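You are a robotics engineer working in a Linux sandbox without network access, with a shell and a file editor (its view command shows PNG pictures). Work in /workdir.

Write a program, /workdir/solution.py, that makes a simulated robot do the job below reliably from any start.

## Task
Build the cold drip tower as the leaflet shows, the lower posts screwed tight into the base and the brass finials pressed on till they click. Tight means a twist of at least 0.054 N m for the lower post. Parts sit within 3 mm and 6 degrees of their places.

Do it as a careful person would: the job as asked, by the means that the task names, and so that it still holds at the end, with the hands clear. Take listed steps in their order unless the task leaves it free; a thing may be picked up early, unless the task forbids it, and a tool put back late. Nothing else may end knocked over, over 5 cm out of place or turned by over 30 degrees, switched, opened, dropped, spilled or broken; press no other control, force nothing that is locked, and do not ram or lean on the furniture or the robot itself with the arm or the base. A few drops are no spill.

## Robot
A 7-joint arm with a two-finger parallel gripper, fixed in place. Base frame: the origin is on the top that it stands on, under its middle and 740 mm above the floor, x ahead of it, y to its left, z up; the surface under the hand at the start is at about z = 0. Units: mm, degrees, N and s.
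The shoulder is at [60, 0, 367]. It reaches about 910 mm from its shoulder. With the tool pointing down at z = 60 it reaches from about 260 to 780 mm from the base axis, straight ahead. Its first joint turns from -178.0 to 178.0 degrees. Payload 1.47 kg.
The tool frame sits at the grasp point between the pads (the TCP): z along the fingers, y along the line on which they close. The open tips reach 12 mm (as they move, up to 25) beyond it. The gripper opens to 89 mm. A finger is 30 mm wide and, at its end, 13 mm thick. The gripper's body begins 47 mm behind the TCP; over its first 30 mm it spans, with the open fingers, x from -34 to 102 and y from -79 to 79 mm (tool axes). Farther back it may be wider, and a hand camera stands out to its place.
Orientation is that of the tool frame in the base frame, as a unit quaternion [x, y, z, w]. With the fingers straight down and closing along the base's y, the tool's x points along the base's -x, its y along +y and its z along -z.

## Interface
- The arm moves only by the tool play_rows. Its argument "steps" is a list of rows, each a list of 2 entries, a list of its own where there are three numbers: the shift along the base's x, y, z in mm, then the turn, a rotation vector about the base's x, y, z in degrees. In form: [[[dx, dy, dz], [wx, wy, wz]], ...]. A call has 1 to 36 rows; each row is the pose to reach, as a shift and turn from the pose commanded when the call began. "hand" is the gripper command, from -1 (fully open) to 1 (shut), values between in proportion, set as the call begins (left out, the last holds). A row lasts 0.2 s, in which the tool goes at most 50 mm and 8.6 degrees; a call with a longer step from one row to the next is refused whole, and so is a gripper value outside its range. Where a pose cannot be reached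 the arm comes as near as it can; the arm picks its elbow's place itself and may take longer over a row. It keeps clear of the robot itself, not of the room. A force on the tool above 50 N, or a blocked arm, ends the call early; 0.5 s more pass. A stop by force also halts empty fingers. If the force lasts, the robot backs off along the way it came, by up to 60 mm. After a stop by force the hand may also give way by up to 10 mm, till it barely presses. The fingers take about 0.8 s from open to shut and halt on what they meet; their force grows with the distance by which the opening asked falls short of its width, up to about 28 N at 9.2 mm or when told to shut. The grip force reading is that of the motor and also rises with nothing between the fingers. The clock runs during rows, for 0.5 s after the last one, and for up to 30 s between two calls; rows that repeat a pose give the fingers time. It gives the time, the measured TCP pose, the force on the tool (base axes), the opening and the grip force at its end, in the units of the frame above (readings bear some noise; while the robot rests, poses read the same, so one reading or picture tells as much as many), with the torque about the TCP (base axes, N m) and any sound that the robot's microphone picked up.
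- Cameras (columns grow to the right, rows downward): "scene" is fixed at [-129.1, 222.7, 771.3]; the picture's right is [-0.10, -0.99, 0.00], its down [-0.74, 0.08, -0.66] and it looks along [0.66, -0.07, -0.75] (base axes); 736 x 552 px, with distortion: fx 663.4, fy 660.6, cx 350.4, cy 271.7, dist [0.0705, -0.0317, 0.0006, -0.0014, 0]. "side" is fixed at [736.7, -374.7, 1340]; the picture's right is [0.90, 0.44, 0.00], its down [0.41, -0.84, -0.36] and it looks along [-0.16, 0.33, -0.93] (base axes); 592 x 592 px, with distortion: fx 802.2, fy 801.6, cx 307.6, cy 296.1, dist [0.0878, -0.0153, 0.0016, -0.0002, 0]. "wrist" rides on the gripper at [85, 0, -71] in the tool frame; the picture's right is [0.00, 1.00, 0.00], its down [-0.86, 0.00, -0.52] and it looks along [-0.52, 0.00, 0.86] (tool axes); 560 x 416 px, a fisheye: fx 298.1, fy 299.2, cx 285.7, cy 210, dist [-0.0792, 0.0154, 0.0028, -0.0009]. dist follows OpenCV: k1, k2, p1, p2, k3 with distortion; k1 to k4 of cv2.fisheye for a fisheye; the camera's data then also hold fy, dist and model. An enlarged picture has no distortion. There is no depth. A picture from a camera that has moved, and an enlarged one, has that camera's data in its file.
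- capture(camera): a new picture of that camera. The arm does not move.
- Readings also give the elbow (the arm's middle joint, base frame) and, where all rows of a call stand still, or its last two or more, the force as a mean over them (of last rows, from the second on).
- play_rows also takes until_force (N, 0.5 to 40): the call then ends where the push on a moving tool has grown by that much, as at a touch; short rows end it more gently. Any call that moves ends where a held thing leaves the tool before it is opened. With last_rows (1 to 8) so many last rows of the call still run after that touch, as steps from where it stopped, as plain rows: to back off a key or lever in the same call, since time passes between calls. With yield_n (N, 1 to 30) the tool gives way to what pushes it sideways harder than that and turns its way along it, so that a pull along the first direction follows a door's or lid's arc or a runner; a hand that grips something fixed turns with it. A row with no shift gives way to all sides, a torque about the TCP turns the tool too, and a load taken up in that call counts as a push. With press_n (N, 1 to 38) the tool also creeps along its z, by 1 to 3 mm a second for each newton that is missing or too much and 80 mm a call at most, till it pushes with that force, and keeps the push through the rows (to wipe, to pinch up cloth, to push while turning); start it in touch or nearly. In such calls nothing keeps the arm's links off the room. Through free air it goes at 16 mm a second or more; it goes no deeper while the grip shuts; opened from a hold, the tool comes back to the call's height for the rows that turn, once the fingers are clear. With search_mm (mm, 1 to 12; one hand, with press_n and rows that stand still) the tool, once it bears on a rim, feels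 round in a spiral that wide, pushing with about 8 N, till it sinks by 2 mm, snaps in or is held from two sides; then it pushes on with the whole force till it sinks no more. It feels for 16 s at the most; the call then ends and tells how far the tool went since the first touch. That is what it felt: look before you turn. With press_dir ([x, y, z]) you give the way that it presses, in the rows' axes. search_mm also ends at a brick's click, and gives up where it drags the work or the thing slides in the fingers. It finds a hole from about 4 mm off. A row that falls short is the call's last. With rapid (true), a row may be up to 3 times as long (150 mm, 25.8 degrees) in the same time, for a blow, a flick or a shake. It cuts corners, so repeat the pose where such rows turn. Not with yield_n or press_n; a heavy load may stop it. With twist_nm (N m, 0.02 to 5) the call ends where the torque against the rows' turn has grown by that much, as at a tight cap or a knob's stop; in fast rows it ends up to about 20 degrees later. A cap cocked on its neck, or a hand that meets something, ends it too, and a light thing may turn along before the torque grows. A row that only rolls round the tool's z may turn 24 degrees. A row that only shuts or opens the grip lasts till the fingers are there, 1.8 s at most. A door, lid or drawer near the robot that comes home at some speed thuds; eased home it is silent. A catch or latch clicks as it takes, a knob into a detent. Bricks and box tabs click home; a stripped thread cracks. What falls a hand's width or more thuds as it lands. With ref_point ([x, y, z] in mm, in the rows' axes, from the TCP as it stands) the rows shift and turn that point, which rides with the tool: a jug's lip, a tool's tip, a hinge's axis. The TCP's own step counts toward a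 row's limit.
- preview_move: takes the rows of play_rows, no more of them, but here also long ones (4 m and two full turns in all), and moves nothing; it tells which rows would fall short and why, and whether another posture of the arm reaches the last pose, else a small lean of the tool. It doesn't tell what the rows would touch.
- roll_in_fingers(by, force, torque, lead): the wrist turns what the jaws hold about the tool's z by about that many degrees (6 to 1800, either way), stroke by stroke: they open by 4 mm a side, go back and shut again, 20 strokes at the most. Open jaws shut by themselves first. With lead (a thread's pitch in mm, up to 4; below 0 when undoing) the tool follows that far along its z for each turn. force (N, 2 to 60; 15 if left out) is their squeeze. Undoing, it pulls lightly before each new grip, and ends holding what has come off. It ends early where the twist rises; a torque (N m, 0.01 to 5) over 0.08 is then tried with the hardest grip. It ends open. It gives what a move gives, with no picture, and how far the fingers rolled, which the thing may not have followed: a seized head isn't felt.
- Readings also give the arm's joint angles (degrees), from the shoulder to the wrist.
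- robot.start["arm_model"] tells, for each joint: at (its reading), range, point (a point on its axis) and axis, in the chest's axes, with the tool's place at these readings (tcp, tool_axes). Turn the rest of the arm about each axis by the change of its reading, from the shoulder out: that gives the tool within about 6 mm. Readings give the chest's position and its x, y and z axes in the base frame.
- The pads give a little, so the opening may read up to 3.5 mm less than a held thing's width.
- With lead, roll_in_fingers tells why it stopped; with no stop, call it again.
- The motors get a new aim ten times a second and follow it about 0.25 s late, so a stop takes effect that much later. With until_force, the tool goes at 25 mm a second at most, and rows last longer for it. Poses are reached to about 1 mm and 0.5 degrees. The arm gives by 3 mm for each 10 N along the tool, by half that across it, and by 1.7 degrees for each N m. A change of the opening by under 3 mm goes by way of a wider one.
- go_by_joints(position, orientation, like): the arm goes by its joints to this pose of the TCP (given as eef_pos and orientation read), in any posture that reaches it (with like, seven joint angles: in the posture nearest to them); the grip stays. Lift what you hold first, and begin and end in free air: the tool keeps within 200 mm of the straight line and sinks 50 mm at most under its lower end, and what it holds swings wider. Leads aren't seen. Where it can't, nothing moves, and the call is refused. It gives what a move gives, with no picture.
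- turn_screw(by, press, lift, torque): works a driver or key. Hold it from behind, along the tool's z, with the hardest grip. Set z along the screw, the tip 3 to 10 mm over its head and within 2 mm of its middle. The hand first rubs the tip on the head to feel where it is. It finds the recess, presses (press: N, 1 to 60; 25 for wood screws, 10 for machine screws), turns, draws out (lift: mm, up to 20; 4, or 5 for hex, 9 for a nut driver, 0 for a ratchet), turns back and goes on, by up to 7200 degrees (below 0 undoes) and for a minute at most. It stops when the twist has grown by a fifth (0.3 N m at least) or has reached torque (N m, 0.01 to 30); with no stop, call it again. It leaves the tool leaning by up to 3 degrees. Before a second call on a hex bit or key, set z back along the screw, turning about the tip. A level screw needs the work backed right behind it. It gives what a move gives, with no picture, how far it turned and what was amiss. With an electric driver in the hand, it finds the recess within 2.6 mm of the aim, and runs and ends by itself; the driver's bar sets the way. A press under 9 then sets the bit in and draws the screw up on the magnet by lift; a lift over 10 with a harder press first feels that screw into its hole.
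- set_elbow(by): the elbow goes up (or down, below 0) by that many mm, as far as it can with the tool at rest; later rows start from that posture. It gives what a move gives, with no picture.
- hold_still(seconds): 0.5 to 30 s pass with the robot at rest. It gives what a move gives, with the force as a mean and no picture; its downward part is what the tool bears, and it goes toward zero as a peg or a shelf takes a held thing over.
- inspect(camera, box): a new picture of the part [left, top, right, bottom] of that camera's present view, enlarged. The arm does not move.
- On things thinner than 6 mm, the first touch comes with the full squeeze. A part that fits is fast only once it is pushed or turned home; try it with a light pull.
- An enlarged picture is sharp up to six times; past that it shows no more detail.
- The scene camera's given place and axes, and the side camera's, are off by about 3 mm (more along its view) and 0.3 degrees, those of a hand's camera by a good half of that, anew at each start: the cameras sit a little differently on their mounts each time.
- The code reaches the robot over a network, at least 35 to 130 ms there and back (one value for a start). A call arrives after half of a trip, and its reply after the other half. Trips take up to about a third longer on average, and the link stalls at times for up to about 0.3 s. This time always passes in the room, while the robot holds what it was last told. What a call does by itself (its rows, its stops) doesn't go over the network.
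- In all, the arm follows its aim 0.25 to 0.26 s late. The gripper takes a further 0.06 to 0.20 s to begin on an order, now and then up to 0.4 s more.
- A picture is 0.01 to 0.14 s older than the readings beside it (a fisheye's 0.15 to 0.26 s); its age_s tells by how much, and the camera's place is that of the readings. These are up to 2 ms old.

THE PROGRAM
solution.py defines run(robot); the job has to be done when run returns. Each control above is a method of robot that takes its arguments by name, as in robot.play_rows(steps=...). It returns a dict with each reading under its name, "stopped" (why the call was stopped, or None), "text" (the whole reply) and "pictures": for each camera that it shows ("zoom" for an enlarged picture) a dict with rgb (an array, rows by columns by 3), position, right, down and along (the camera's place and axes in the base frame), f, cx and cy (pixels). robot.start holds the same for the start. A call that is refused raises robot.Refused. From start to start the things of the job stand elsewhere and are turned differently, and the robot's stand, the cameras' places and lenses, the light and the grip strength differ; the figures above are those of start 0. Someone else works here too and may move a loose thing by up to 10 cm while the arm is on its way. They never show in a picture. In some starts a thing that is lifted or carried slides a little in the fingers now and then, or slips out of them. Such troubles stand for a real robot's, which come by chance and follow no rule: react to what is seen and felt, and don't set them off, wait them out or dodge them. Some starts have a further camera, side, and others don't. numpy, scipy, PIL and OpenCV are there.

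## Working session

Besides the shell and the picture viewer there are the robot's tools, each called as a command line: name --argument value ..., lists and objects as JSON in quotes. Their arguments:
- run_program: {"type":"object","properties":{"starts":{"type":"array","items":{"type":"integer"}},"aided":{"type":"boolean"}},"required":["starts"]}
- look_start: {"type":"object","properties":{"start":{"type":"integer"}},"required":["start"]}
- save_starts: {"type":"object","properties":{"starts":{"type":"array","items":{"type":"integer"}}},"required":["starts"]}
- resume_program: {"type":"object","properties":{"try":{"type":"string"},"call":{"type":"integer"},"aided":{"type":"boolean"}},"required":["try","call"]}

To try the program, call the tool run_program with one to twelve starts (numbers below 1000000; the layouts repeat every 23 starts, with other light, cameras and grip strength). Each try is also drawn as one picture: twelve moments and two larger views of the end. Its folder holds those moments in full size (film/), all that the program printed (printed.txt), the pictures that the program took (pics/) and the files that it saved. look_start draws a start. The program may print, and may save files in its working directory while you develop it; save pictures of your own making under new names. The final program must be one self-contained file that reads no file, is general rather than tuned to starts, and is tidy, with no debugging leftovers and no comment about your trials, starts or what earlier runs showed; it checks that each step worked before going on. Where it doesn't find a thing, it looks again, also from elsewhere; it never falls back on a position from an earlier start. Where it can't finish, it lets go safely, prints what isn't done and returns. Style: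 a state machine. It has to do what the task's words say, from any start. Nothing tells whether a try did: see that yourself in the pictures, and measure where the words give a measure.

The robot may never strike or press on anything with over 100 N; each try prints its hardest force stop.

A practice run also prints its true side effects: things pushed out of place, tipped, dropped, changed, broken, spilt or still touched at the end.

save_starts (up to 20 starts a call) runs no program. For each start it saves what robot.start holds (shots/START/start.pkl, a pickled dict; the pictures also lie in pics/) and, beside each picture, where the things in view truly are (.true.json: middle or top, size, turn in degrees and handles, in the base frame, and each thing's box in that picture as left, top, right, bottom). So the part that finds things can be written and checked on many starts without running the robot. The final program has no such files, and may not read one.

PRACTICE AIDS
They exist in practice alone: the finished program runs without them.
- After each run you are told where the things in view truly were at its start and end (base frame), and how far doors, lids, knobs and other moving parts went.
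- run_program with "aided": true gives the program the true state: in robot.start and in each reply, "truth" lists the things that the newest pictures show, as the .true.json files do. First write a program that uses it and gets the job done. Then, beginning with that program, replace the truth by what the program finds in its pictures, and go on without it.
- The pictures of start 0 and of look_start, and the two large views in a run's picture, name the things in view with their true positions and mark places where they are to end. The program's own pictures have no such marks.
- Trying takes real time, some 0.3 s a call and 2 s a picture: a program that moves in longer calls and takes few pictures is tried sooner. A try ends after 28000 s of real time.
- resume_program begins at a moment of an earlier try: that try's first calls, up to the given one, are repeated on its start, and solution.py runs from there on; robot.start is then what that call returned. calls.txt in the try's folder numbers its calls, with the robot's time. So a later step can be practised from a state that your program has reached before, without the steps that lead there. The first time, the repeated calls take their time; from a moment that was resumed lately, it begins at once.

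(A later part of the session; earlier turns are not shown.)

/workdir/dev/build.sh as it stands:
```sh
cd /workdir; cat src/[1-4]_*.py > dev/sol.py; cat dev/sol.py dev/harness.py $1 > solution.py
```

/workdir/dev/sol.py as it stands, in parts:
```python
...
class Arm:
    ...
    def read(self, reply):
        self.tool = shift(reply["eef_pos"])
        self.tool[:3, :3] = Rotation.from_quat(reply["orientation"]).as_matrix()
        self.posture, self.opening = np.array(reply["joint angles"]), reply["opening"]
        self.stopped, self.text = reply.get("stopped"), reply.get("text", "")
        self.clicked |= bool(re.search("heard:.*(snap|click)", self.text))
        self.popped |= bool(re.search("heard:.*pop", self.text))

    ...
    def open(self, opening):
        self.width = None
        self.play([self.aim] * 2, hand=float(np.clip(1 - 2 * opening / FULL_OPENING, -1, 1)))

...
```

```bash
cd /workdir && ls && wc -l src/*.py && cat src/[1-4]_*.py > tmp/clean.py && python -c "import ast;ast.parse(open('tmp/clean.py').read())" && ls runs | tail -20
```

```text
dev
pics
runs
shots
solution.py
src
start0
tmp
   478 src/1_geometry.py
   714 src/2_vision.py
   343 src/3_planning.py
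   602 src/4_machine.py
  2137 total
036_start60
037_start54
038_start61
038_start62
038_start63
038_start64
038_start65
038_start66
038_start67
038_start68
038_start77
038_start82
039_start69
039_start70
039_start71
039_start72
039_start73
039_start74
039_start75
039_start76
```

```bash
cd /workdir && cat src/4_machine.py
```

```text
# ------------------------------------------------------------------------------------------------
# The job
# ------------------------------------------------------------------------------------------------

# Where the hand's camera goes and what it looks at, from the foot of the base.
BASE_VIEWS = [((-120, 0, 290), (0, 0, 20)), ((60, -130, 260), (0, 0, 20)), ((40, 140, 280), (0, 0, 20))]
SURVEY_VIEWS = [((-140, -30, 390), (-240, 30, 0)), ((-200, 230, 390), (-250, 180, 0)),
                ((0, 230, 390), (0, 180, 0)), ((180, 210, 390), (250, 180, 0)),
                ((200, -30, 390), (260, 20, 0)), ((30, -50, 390), (0, 40, 0))]
EVERYWHERE = (np.array([[-90, -90, 100], [90, 90, 330]]), WORK_SPACE)  # on the tower, and on the table
# How a part is shifted and turned from its place at each attempt to seat it: an outward spiral.
SEAT_SEARCH = [shift(transform(turn(Z, 137.5 * k), 0.45 * np.sqrt(max(0, k - 1)) * X))
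               @ turn(Z, (0, 0, 1.5, -1.5)[k % 4]) for k in range(30)]
SETBACKS_PER_STEP = 10
THREAD_LEAD = 1.25


class Setback(Exception):
    """Something did not go as planned."""


class Refusal(Setback):
    """The robot would not do as it was asked."""


def eased(pose_at, step, swing):
    """Runs of poses from pose_at(0) to pose_at(1) that start and end gently, within a row's limits."""
    shares = np.linspace(0, 1, 41)
    poses = [pose_at(share) for share in shares]
    moves = norm(np.reshape([twist(a, b) for a, b in zip(poses, poses[1:])], (-1, 2, 3)), axis=2)
    effort = np.r_[0, np.cumsum(np.max(moves / [step, swing], 1) + 1e-6)]
    runs = int(effort[-1] / 23) + 1
    time = np.linspace(0, 1, int(1.5 * effort[-1] / runs) + 3)[1:]
    return [[pose_at(share) for share in
             np.interp((run + time ** 2 * (3 - 2 * time)) * effort[-1] / runs, effort, shares)]
            for run in range(runs)]


class Arm:
    """The robot's controls in terms of poses."""

    def __init__(self, robot):
        self.robot, self.lens, self.width = robot, Lens(), None
        self.clicked = self.popped = False  # whether a finial has been heard to go on, or to come off
        self.read(robot.start)
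        self.aim = self.tool
        self.fisheye = robot.start["pictures"]["wrist"]
        self.camera = inv(self.tool) @ View(self.fisheye, self.lens).given

    @property
    def stance(self):
        return Stance(0, self.aim, self.posture)

    def read(self, reply):
        self.tool = shift(reply["eef_pos"])
        self.tool[:3, :3] = Rotation.from_quat(reply["orientation"]).as_matrix()
        self.posture, self.opening = np.array(reply["joint angles"]), reply["opening"]
        self.stopped, self.text = reply.get("stopped"), reply.get("text", "")
        self.clicked |= bool(re.search("heard:.*(snap|click)", self.text))
        self.popped |= bool(re.search("heard:.*pop", self.text))

    def call(self, control, **arguments):
        try:
            reply = getattr(self.robot, control)(**arguments)
        except self.robot.Refused as refusal:
            raise Refusal(f"{control} was refused: {refusal}") from None
        if "eef_pos" in reply:
            self.read(reply)
        return reply

    def holds(self):
        return self.width is not None and self.opening > 2.5

    def moved(self, goal, may_touch=False):
        """Checks how the last call ended, and tells whether that was at a touch."""
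        self.aim = self.tool if self.stopped else goal
        if self.width is not None and abs(self.opening - self.width) > 4:
            self.width = self.opening
            raise Setback("the part slid in the fingers" if self.holds() else "the part left the fingers")
        if self.stopped and not (may_touch and "as much as was asked" in self.stopped):
            raise Setback(self.stopped)
        if "leant on" in self.text and self.width is None:
            raise Setback("the arm touched something")
        return bool(self.stopped)

    def play(self, poses, **options):
        steps = [twist(self.aim, pose).reshape(2, 3).tolist() for pose in poses]
        self.call("play_rows", steps=steps, **options)
        return self.moved(poses[-1], "until_force" in options)

    def line(self, goal, step=25):
        start, change = self.aim, twist(self.aim, goal)
        for poses in eased(lambda share: twisted(start, share * change), step, 6):
            self.play(poses)

    def feel(self, goal, force, step=2.5):
        """Goes slowly to the goal, or till it meets that force. Tells whether it did."""
        change = twist(self.aim, goal)
        count = min(36, 1 + int(norm(change[:3]) / step))
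        return self.play([twisted(self.aim, change * (i + 1) / count) for i in range(count)], until_force=force)

    def swing(self, posture):
        goal = link_poses(posture)[-1]
        self.call("go_by_joints", position=goal[:3, 3].tolist(), like=posture.tolist(),
                  orientation=Rotation.from_matrix(goal[:3, :3]).as_quat().tolist())
        self.moved(goal)

    def open(self, opening):
        self.width = None
        self.play([self.aim] * 2, hand=float(np.clip(1 - 2 * opening / FULL_OPENING, -1, 1)))

    def shut(self, width):
        """Shuts the fingers, and tells whether they met something of that width."""
        self.play([self.aim] * 4, hand=1)
        self.width = self.opening if abs(self.opening - width + 1) < 4 else None
        return self.holds()

    def roll(self, degrees, torque):
        """Screws the post between the fingers, and tells whether the twist rose to the torque."""
        self.width = None
        self.call("roll_in_fingers", by=degrees, torque=torque, force=15, lead=THREAD_LEAD * np.sign(degrees))
        self.aim = self.tool
        if "hold nothing" in self.text:
            raise Setback("the post is not between the fingers")
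        return "rose to the torque" in self.text

    def look(self, target, radius):
        """A sharp view, from the hand's camera, of what lies within the radius of the target."""
        self.call("hold_still", seconds=0.8)
        lens, (height, width) = self.fisheye, self.fisheye["rgb"].shape[:2]
        local = transform(inv(self.tool @ self.camera), target)
        angle = np.radians(angle_between(local, Z))
        angle *= 1 + np.dot(lens["dist"], angle ** np.array([2, 4, 6, 8]))
        half = np.clip(lens["f"] * np.arctan(radius / norm(local)), 36, height / 2 - 1)
        middle = np.clip(lens["f"] * angle * unit(local[:2]) + [lens["cx"], lens["cy"]],
                         half, [width - half, height - half])
        reply = self.call("inspect", camera="wrist", box=[int(edge) for edge in (*middle - half, *middle + half)])
        return View(reply["pictures"]["zoom"], self.lens, self.tool, self.opening)

    def overview(self):
        height, width = self.robot.start["pictures"]["scene"]["rgb"].shape[:2]
        return View(self.call("inspect", camera="scene", box=[0, 0, width, height])["pictures"]["zoom"], Lens())


class Builder:
    """The state machine. Each state is a method that returns the next, or None at the end."""

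    def __init__(self, robot):
        self.arm, self.scene = Arm(robot), None
        self.index, self.setbacks = None, Counter()  # the leaflet's step, and each step's setbacks
        self.body = self.plan = self.hold = None  # the part at hand, and its pose in the tool frame
        self.places = self.place = None  # where that part may go, and where it is going
        self.aside, self.shifted = False, []  # whether it only goes aside, and what has gone aside
        self.last_seen = None  # where to look first for a part that has gone astray
        self.sweeps = Counter()  # how often all the table has been looked at in each step

    def run(self):
        state = self.find_board
        while state:
            try:
                state = state()
            except Exception as setback:
                print(f"Setback in {state.__name__}: {setback}")
                self.setbacks[self.index] += 1
                state = self.recover if self.setbacks[self.index] <= SETBACKS_PER_STEP + 1 else self.give_up

    # Helpers

    @property
    def step(self):
        return STEPS[self.index]

    def obstacles(self):
        return self.scene.obstacles(self.body if self.arm.holds() else None)

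    def balls(self):
        """Balls that fill the hand and what it holds, in the tool frame."""
        hand = hand_balls(self.arm.opening)
        return np.r_[hand, carried(self.hold, self.body.shape.skin)] if self.arm.holds() else hand

    def route_to(self, stance):
        return stance and plan_route(self.arm.posture, stance, self.balls(), self.obstacles(), self.arm.holds())

    def go(self, route, opening=None):
        """Takes the arm along the route, with what it holds, and there sets the fingers' opening."""
        if not route:
            raise Setback("there is no clear way")
        for waypoint, by_rows in route:
            try:
                if by_rows:
                    self.arm.line(waypoint.tool, 30)
                else:
                    self.arm.swing(waypoint.posture)
            except Refusal:
                self.scene.shunned.append(Body(Block((0, 0, 0)), link_poses(waypoint.posture)[5]))
                raise
        if opening and abs(opening - self.arm.opening) > 3:
            self.arm.open(opening)

    def views_from(self, sights, radius, upright=False):
        """Views along those of the sights, each an eye and a target, that the hand can get to."""
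        arm, views = self.arm, []
        for eye, target in sights:
            stances = plan_view(eye, target, arm.camera, self.obstacles(), arm.posture, upright)
            route = first(self.route_to(stance) for stance in stances)
            if route:
                self.go(route, FULL_OPENING)
                views.append(arm.look(target, radius))
        if len(views) < 2:
            raise Setback("the camera cannot be taken to where it should look from")
        return views

    def views_of(self, layout, radius, upright=False):
        raised = np.array([0.35 * self.scene.tower_height() * Z, 0 * Z])
        return self.views_from([transform(self.scene.base.pose, pair + raised) for pair in layout], radius, upright)

    def views_round(self, target, radius, height, spread, count=3):
        """Views of the target from all round; after each setback they are taken from other sides."""
        about = self.scene.base.pose @ turn(Z, 37 * max(0, self.setbacks[self.index] - 1))
        eyes = target + height * Z - spread * circle(count) @ about[:3, :3].T
        return self.views_from([(eye, target) for eye in eyes], radius)

    def table_views(self):
        """Views of all the table; each further time in a step they are taken from other places."""
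        before = self.sweeps[self.index]
        self.sweeps[self.index] += 1
        aside = transform(turn(Z, 137 * (before - 1)), -80 * min(before, 1) * Y)
        return self.views_of(np.add(SURVEY_VIEWS, [aside, aside / 2]), 225)

    def tower_views(self):
        top = self.scene.tower_height()
        middle = transform(self.scene.base.pose, top / 2 * Z)
        return self.views_round(middle, 110 + top / 3, 200 + top / 6, 250, 4)

    def check_tower(self, views):
        """Tells whether the views show the tower whole. A step whose part is found elsewhere is taken back."""
        scene, further = self.scene, []
        for index, body in sorted(scene.placed.items(), reverse=True):
            if scene.lies_open(index) and not is_seated(Body(body.shape, body.pose), views, scene.obstacles(body)):
                further = further or self.table_views()
                finder = Finder(views + further, scene, scene.inlays + scene.parts(body))
                found = first(finder.find([body.shape], region, SURE) for region in EVERYWHERE)
                if found and not scene.in_seat(found[0], index):
                    del scene.placed[index]
                    scene.loose += found
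        return not further

    def withdraw(self):
        """Takes the open fingers off the part."""
        arm = self.arm
        way = retreat(arm.stance, arm.opening, self.scene.obstacles(), -NEAR)
        arm.line(way[0].tool if way else shift(30 * unit(Z - arm.aim[:3, 2])) @ arm.aim, 12)
        arm.line(way[1].tool if way else shift(40 * Z) @ arm.aim, 22)

    def see_hold(self):
        """Looks how the part lies in the fingers now, and tells whether it is seen there."""
        arm, shape = self.arm, self.body.shape
        expected = arm.tool @ self.hold
        view = arm.look(Body(shape, expected).centre, 1.1 * shape.size + 10)
        score, body = find_held(shape, expected, arm.tool, view, [self.scene.base, *self.scene.placed.values()])
        if score > CLOSE_SCORE[shape.material]:
            self.hold = inv(arm.tool) @ body.pose
        return score > CLOSE_SCORE[shape.material]

    def doubt(self, body):
        """Notes that the body has to be found afresh."""
        self.scene.doubt(body)
        self.last_seen = body.centre

    def see_part(self):
        """Looks whether the part still is where it was seen, and sets its pose afresh."""
        body, scene = self.body, self.scene
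        view = self.arm.look(body.centre, 1.15 * body.shape.size + 10)
        if not still_there(body, view, scene.obstacles(body), 1 - 0.3 * ramp(len(scene.tried), 2, 5)):
            self.doubt(body)
            raise Setback(f"the {body.shape.name} is not where it was seen")

    def put_stance(self):
        return best_put(self.body, self.hold, self.arm.opening, self.places, self.obstacles(), self.arm.posture, -0.5)

    def height_over_place(self):
        return (self.arm.tool @ self.hold)[2, 3] - self.place[2, 3]

    def settle(self, body):
        """Notes that the part at hand now stands there on its own."""
        self.scene.loose.remove(self.body)
        self.scene.loose.append(body)
        self.body, self.last_seen = body, body.centre

    def let_go(self, body):
        self.arm.open(self.arm.opening + 9)
        self.settle(body)
        self.withdraw()

    def lower_anywhere(self):
        """Lowers what the hand holds till it bears on something, and lets go."""
        while self.arm.aim[2, 3] > 0 and not self.arm.feel(shift(-100 * Z) @ self.arm.aim, 3):
            pass
        self.let_go(Body(self.body.shape, self.arm.tool @ self.hold))

    # States

    def find_board(self):
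        """Finds the board in the scene camera, and failing that from other places as well."""
        arm, views = self.arm, []
        for bearing in (None, -15, -55, 25):
            if bearing is not None:
                arm.line(shift(max(0, 330 - arm.aim[2, 3]) * Z) @ arm.aim)
                lookout = turn(Z, bearing) @ shift([400, 0, 330]) @ turn(Y, 160) @ turn(Z, 180)
                arm.swing(stances_for(lookout, STAND, arm.posture)[0].posture)
                views.append(arm.look(transform(lookout, 350 * Z - 70 * X), 270))
            views.append(arm.overview())
            score, base = find_board(views)
            if score > 0.45:
                self.scene = Scene(base)
                return self.survey
        raise Setback("the board is not to be seen")

    def survey(self):
        """Measures the base, learns how the hand's camera sits, and finds all that is on the table."""
        scene, lens = self.scene, self.arm.lens
        close, wide = self.views_of(BASE_VIEWS, 110, upright=True), self.table_views()
        lens.board_colour = board_colour(wide, scene.base)
        base = measure_base(scene, close, wide)
        if base is None:
            raise Setback("the base is not where it seemed to be")
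        leaflet = find_leaflet(wide, base)
        scene = self.scene = Scene(base, leaflet, find_cloth(wide, base, leaflet))
        scene.take_stock(wide + close, [WORK_SPACE], FAIR)
        if scene.missing():
            scene.take_stock(wide + close + self.table_views(), [WORK_SPACE], FAIR)
        return self.choose

    def choose(self):
        """Picks the leaflet's next step, a part for it, and a way to bring that to its seat."""
        scene, arm = self.scene, self.arm
        if arm.popped:
            scene.loose += [scene.placed.pop(i) for i in list(scene.placed) if STEPS[i].shape is FINIAL]
            arm.popped = False
        self.index = next((i for i in range(len(STEPS)) if i not in scene.placed), None)
        if self.index is None:
            return self.review
        shape, self.aside = self.step.shape, False
        seated = [body for body in scene.loose if body.shape is shape and scene.in_seat(body, self.index)]
        bodies = seated or [body for body in scene.liftable() if body.shape is shape]
        if not bodies:
            raise Setback(f"no {shape.name} has been found")
        self.body = first(filter(only_glimpsed, bodies)) or bodies[0]
        if seated and shape not in (LOWER, FINIAL):
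            return self.verify
        if not seated and only_glimpsed(self.body) and self.setbacks[self.index] < SETBACKS_PER_STEP / 2:
            return self.examine
        self.places = turned_places(shape, scene.seat(self.index) @ shift(self.step.short * Z))
        plans = [plan_transfer(body, self.places, scene, arm.posture, exact=True) for body in bodies]
        self.plan = cheapest(filter(None, plans))
        return self.approach if self.plan else self.make_way

    def examine(self):
        """Finds a small part afresh from close by, to tell which way it points."""
        body, scene = self.body, self.scene
        views = self.views_round(body.centre, body.shape.size + 30, 200, 130)
        self.doubt(body)
        spot = scene.base.local(body.centre)
        scene.take_stock(views, [np.array([spot - 24, spot + 24])], FAIR, gate=0.12)
        if body.shape in scene.missing():
            raise Setback(f"the {body.shape.name} is not where it was seen")
        return self.choose

    def make_way(self):
        """Sets the part down so that it can be gripped better, or else moves a neighbour aside."""
        scene, part, self.aside = self.scene, self.body, True
        self.setbacks[self.index] += 1
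        scene.trim_cloth(part)
        options = [(part, False)] if part.shape in STEADY else []
        options += [(part, True)] if part.axis[2] < 0.8 else []
        ends = np.array([part.centre, scene.seat(self.index)[:3, 3]])
        gaps = {body: norm(ends - body.centre, axis=1).min() - body.shape.size - part.shape.size
                for body in scene.loose if body is not part and body not in self.shifted}
        options += [(body, body.shape not in STEADY) for body in sorted(gaps, key=gaps.get)[:3] if gaps[body] < 90]
        for body, lying in options if self.setbacks[self.index] <= SETBACKS_PER_STEP else ():
            if body in scene.liftable():
                self.places = spare_places(body, scene, lying)
                self.plan = plan_transfer(body, self.places, scene, self.arm.posture, exact=False)
                if self.plan:
                    return self.approach
        self.doubt(part)
        raise Setback(f"the {part.shape.name} cannot be gripped")

    def approach(self):
        """Goes to just short of the part, and looks whether it still is where it was seen."""
        plan, body = self.plan, self.plan.body
        self.body, self.last_seen = body, body.centre
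        self.scene.tried.append(body.pose @ inv(plan.hold))
        if self.arm.opening > plan.grip.opening:
            self.arm.open(plan.grip.opening)
        self.go(self.route_to(plan.hover), plan.grip.opening)
        self.see_part()
        self.arm.line(shift(plan.back) @ body.pose @ inv(plan.hold), 22)
        self.see_part()
        return self.grasp

    def grasp(self):
        arm, body, plan = self.arm, self.body, self.plan
        tool = body.pose @ inv(plan.hold)
        if arm.feel(tool, 5, 5):
            if norm(arm.tool[:3, 3] - tool[:3, 3]) > 3:
                raise Setback(f"the fingers met something on their way to the {body.shape.name}")
            arm.line(shift(0.8 * unit(plan.back)) @ arm.aim)
        if not arm.shut(plan.grip.width):
            arm.open(plan.grip.opening)
            raise Setback(f"the fingers missed the {body.shape.name}")
        landing = transform(inv(arm.tool), tool[:3, 3])
        self.hold, arm.clicked = shift(landing * [1, 0, 1]) @ plan.hold, False
        if not self.aside and self.scene.in_seat(body, self.index):
            self.place = self.scene.seat(self.index)
            return self.screw if body.shape is LOWER else self.press
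        return self.lift

    def lift(self):
        """Takes the part out of where it lies, away from the table's edge, and up over the other parts."""
        arm, body, base = self.arm, self.body, self.scene.base
        balls, obstacles = self.balls(), self.obstacles()
        at_edge = base.local(arm.aim[:3, 3])[1] < TABLE[0, 1] + 80 and arm.aim[2, 3] < 100
        low = at_edge and way_out(arm.stance, balls, obstacles, [Z], 18, -1)
        inward = (base.pose @ turn(Z, np.array([0, 25, -25, 50, -50])))[:, :3, 1] + 0.2 * Z
        inland = low and way_out(low, balls, obstacles, inward, 90, 3)
        if inland:
            arm.line(low.tool, 10)
            arm.line(inland.tool, 20)
        else:
            directions = [Z, body.axis * np.sign(body.axis[2]), *leaning_axes(Z, 30, 8), *leaning_axes(Z, 75, 8)]
            lifted = way_out(arm.stance, balls, obstacles, directions, 40, -NEAR)
            arm.line(lifted.tool if lifted else shift(40 * Z) @ arm.aim, 10)
        lowest = carried(arm.aim, balls)[:, 2].min()
        raised = lowest < 90 and way_out(arm.stance, balls, obstacles, [Z], 105 - lowest, 3)
        if raised:
            arm.line(raised.tool)
        return self.carry

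    def carry(self):
        """Brings the part to just over its place, and there looks how it lies in the fingers."""
        arm, height = self.arm, 35 if self.aside else self.step.entry - self.step.short + 22
        for _ in range(3):
            put = self.put_stance()
            if not put:
                break
            self.place = put.tool @ self.hold
            self.go(self.route_to(stance_after(put, shift(height * Z) @ put.tool, self.obstacles())))
            if not self.see_hold() and not self.aside:
                raise Setback(f"the {self.body.shape.name} is not seen in the fingers")
            tool = self.place @ inv(self.hold)
            room = clearance(carried(tool, hand_balls(arm.opening + 4)), self.obstacles()) > -1
            if room and np.abs(twist(put.tool, tool)).max() < 8:
                return self.set_down if self.aside else self.seat
        raise Setback(f"the {self.body.shape.name} cannot be brought to its place as it is held")

    def seat(self):
        """Lowers the part into its seat; where it lands on the rim, tries again all round."""
        arm, step = self.arm, self.step
        beyond, arm.clicked = 0 if step.shape is FILTER else 3.5, False
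        for attempt, offset in enumerate(SEAT_SEARCH):
            goal = self.place @ offset @ inv(self.hold)
            arm.line(shift((step.entry - step.short + 4) * Z) @ goal, 10)
            arm.feel(shift(-beyond * Z) @ goal, 4)
            if (attempt % 8 == 0 or step.shape in SHELVES) and self.height_over_place() > 3 and not arm.clicked:
                self.see_hold()
            if self.height_over_place() < {FINIAL: 6, WIDE: 8, NARROW: 8}.get(step.shape, 3):
                return {LOWER: self.screw, FINIAL: self.press}.get(step.shape, self.release)
        raise Setback(f"the {step.shape.name} does not go into its seat")

    def press(self):
        """Presses the finial on till it clicks. One that was found on its pin may have clicked before."""
        arm, found_on_pin = self.arm, self.scene.in_seat(self.body, self.index)
        for force in (8,) if found_on_pin else (8, 11):
            if not arm.clicked:
                arm.feel(shift(-(5 + force / 3) * Z) @ arm.aim, force, 1.5)
        if not arm.clicked and not found_on_pin:
            raise Setback("the finial does not click")
        return self.release

    def screw(self):
        """Screws the lower post in till it is tight, holding it from straight above."""
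        arm, scene = self.arm, self.scene
        post = Body(LOWER, self.place)
        if angle_between(self.hold[:3, 2], -Z) > 2 or norm(transform(self.hold, 90 * Z)[:2]) > 1.5:
            self.let_go(post)
            self.go(self.route_to(plan_screwing(post, scene.obstacles(), arm.posture)), 28)
            if arm.feel(shift(-60 * Z) @ arm.aim, 5, 5):
                raise Setback("the fingers met something on their way to the post")
        else:
            self.settle(post)
        if not any(arm.roll(1500, 0.08) for _ in range(3)) or not any(arm.roll(90, 0.11) for _ in range(2)):
            raise Setback("the post does not come tight")
        post.pose = scene.seat(self.index)
        self.withdraw()
        return self.verify

    def release(self):
        self.let_go(Body(self.step.shape, self.place @ shift(-self.step.short * Z)))
        return self.verify

    def verify(self):
        """Looks whether the part sits in its seat: from here, and in doubt from all round."""
        body, scene = self.body, self.scene
        views = [self.arm.look(body.centre, 1.15 * body.shape.size + 10)]
        if not is_seated(body, views, scene.obstacles(body)):
            views = self.views_round(body.centre, body.shape.size + 25, 220, 170)
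            if not is_seated(body, views, scene.obstacles(body)):
                self.doubt(body)
                raise Setback(f"the {body.shape.name} does not sit in its seat")
        scene.loose.remove(body)
        scene.placed[self.index], scene.shunned, scene.tried = body, [], []
        return self.choose

    def set_down(self):
        """Sets the part down out of the way and lets go of it."""
        arm = self.arm
        goal = self.place @ inv(self.hold)
        arm.line(shift(30 * Z) @ goal, 10)
        arm.feel(shift(-6 * Z) @ goal, 2)
        self.let_go(Body(self.body.shape, arm.tool @ self.hold))
        self.shifted.append(self.body)
        return self.search

    def search(self):
        """Looks round where a part was last seen, and then wherever else a missing one may be."""
        scene, views, round_tower = self.scene, [], []
        if self.setbacks[self.index] > SETBACKS_PER_STEP:
            return self.give_up
        spot = None if self.last_seen is None else scene.base.local(self.last_seen) * [1, 1, 0]
        if spot is not None and norm(spot) < 130 and scene.placed:
            round_tower = self.tower_views()
            scene.take_stock(round_tower, EVERYWHERE, SURE)
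        elif spot is not None:
            height = max(290, scene.tower_height() + 320 - norm(spot))
            views = self.views_round(transform(scene.base.pose, spot + 20 * Z), 150, height, 120)
            scene.take_stock(views, [np.clip(spot + [[-140, -140, -99], [140, 140, 199]], *WORK_SPACE)], SURE)
        if scene.missing():
            views += self.table_views()
            scene.take_stock(views, [WORK_SPACE], SURE)
        if scene.missing() and not round_tower:
            round_tower = self.tower_views()
            scene.take_stock(round_tower, EVERYWHERE, SURE)
        if self.index is not None and self.step.shape in scene.missing():
            fallen_in = Body(self.step.shape, scene.seat(self.index))
            if is_seated(fallen_in, round_tower, scene.obstacles()):
                scene.loose.append(fallen_in)
        if scene.missing():
            scene.take_stock(views + round_tower, EVERYWHERE, FAIR, gate=0.12)
        if round_tower:
            self.check_tower(round_tower)
        self.last_seen = None
        return self.choose

    def recover(self):
        """After a setback: frees the hand without harm, then looks at the table afresh."""
        arm, scene = self.arm, self.scene
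        if scene is None or scene.unseen:
            return self.find_board
        if arm.holds() and not self.aside and self.body.shape is FINIAL and (
                arm.clicked or scene.in_seat(self.body, self.index)):
            return self.release
        if arm.holds():
            self.see_hold()
            self.aside, shape = True, self.body.shape
            spare = [spare_places(self.body, scene, lying) for lying in (False, True) if lying or shape in STEADY]
            for self.places in [*spare[:-1], turned_places(shape, self.body.pose), spare[-1]]:
                if self.put_stance():
                    return self.lift
            self.lower_anywhere()
        elif arm.width is not None:
            self.last_seen = arm.tool[:3, 3]
            scene.doubt(self.body)
            arm.open(8)
        if clearance(carried(arm.aim, hand_balls(arm.opening)), scene.obstacles()) < 25:
            self.withdraw()
        return self.search

    def review(self):
        """Looks at the finished tower from all round, and goes back for any part that has come off."""
        if not self.check_tower(self.tower_views()):
            self.last_seen = None
            raise Setback("a part of the tower is not seen in its seat")
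        return self.choose if self.arm.popped else self.finish

    def finish(self):
        print("The tower is built.")

    def give_up(self):
        """Lets go safely and tells what is left."""
        try:
            if self.arm.holds():
                self.lower_anywhere()
        except Setback as setback:
            print(f"The hand could not be cleared: {setback}")
        placed = self.scene.placed if self.scene else {}
        left = [step.shape.name for i, step in enumerate(STEPS) if i not in placed]
        print("Not done:", ", ".join(left) or "the last look at the finished tower")


def run(robot):
    Builder(robot).run()
```

```bash
cd /workdir && export OMP_NUM_THREADS=1 && sh dev/build.sh && (timeout 500 python dev/mock.py 3 2>&1 | tail -30)
```

```text
    SETBACK examine finial the finial is not where it was seen
The tower is built.
3 cara L0 c0.4; lowe L0 c0.2; lowe L0 c0.3; lowe L0 c0.6; wide L0 c0.7; grou L0 c0.4; filt L0 c4.0; spre L0 c2.0; uppe L0 c0.2; uppe L0 c0.5; uppe L0 c0.4; narr L-45 c4.8; fini L0 c1.7; fini L0 c3.0; fini L0 c3.0; valv L0 c2.8; wate L-60 c7.7; lid L15 c2.7;  | arm gaps {} | placed 18 sim 843 calls 271 pics 91 cpu 113
```

```bash
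cd /workdir && cat src/[1-4]_*.py > solution.py && cp -r src tmp/src_040 && tail -5 solution.py && grep -n "open(\|pickle\|truth" solution.py | head
```

```text
        print("Not done:", ", ".join(left) or "the last look at the finished tower")


def run(robot):
    Builder(robot).run()
1133:    def lies_open(self, index):
1643:    def open(self, opening):
1733:            self.arm.open(opening)
1774:            if scene.lies_open(index) and not is_seated(Body(body.shape, body.pose), views, scene.obstacles(body)):
1826:        self.arm.open(self.arm.opening + 9)
1930:            self.arm.open(plan.grip.opening)
1945:            arm.open(plan.grip.opening)
2109:            arm.open(8)
```

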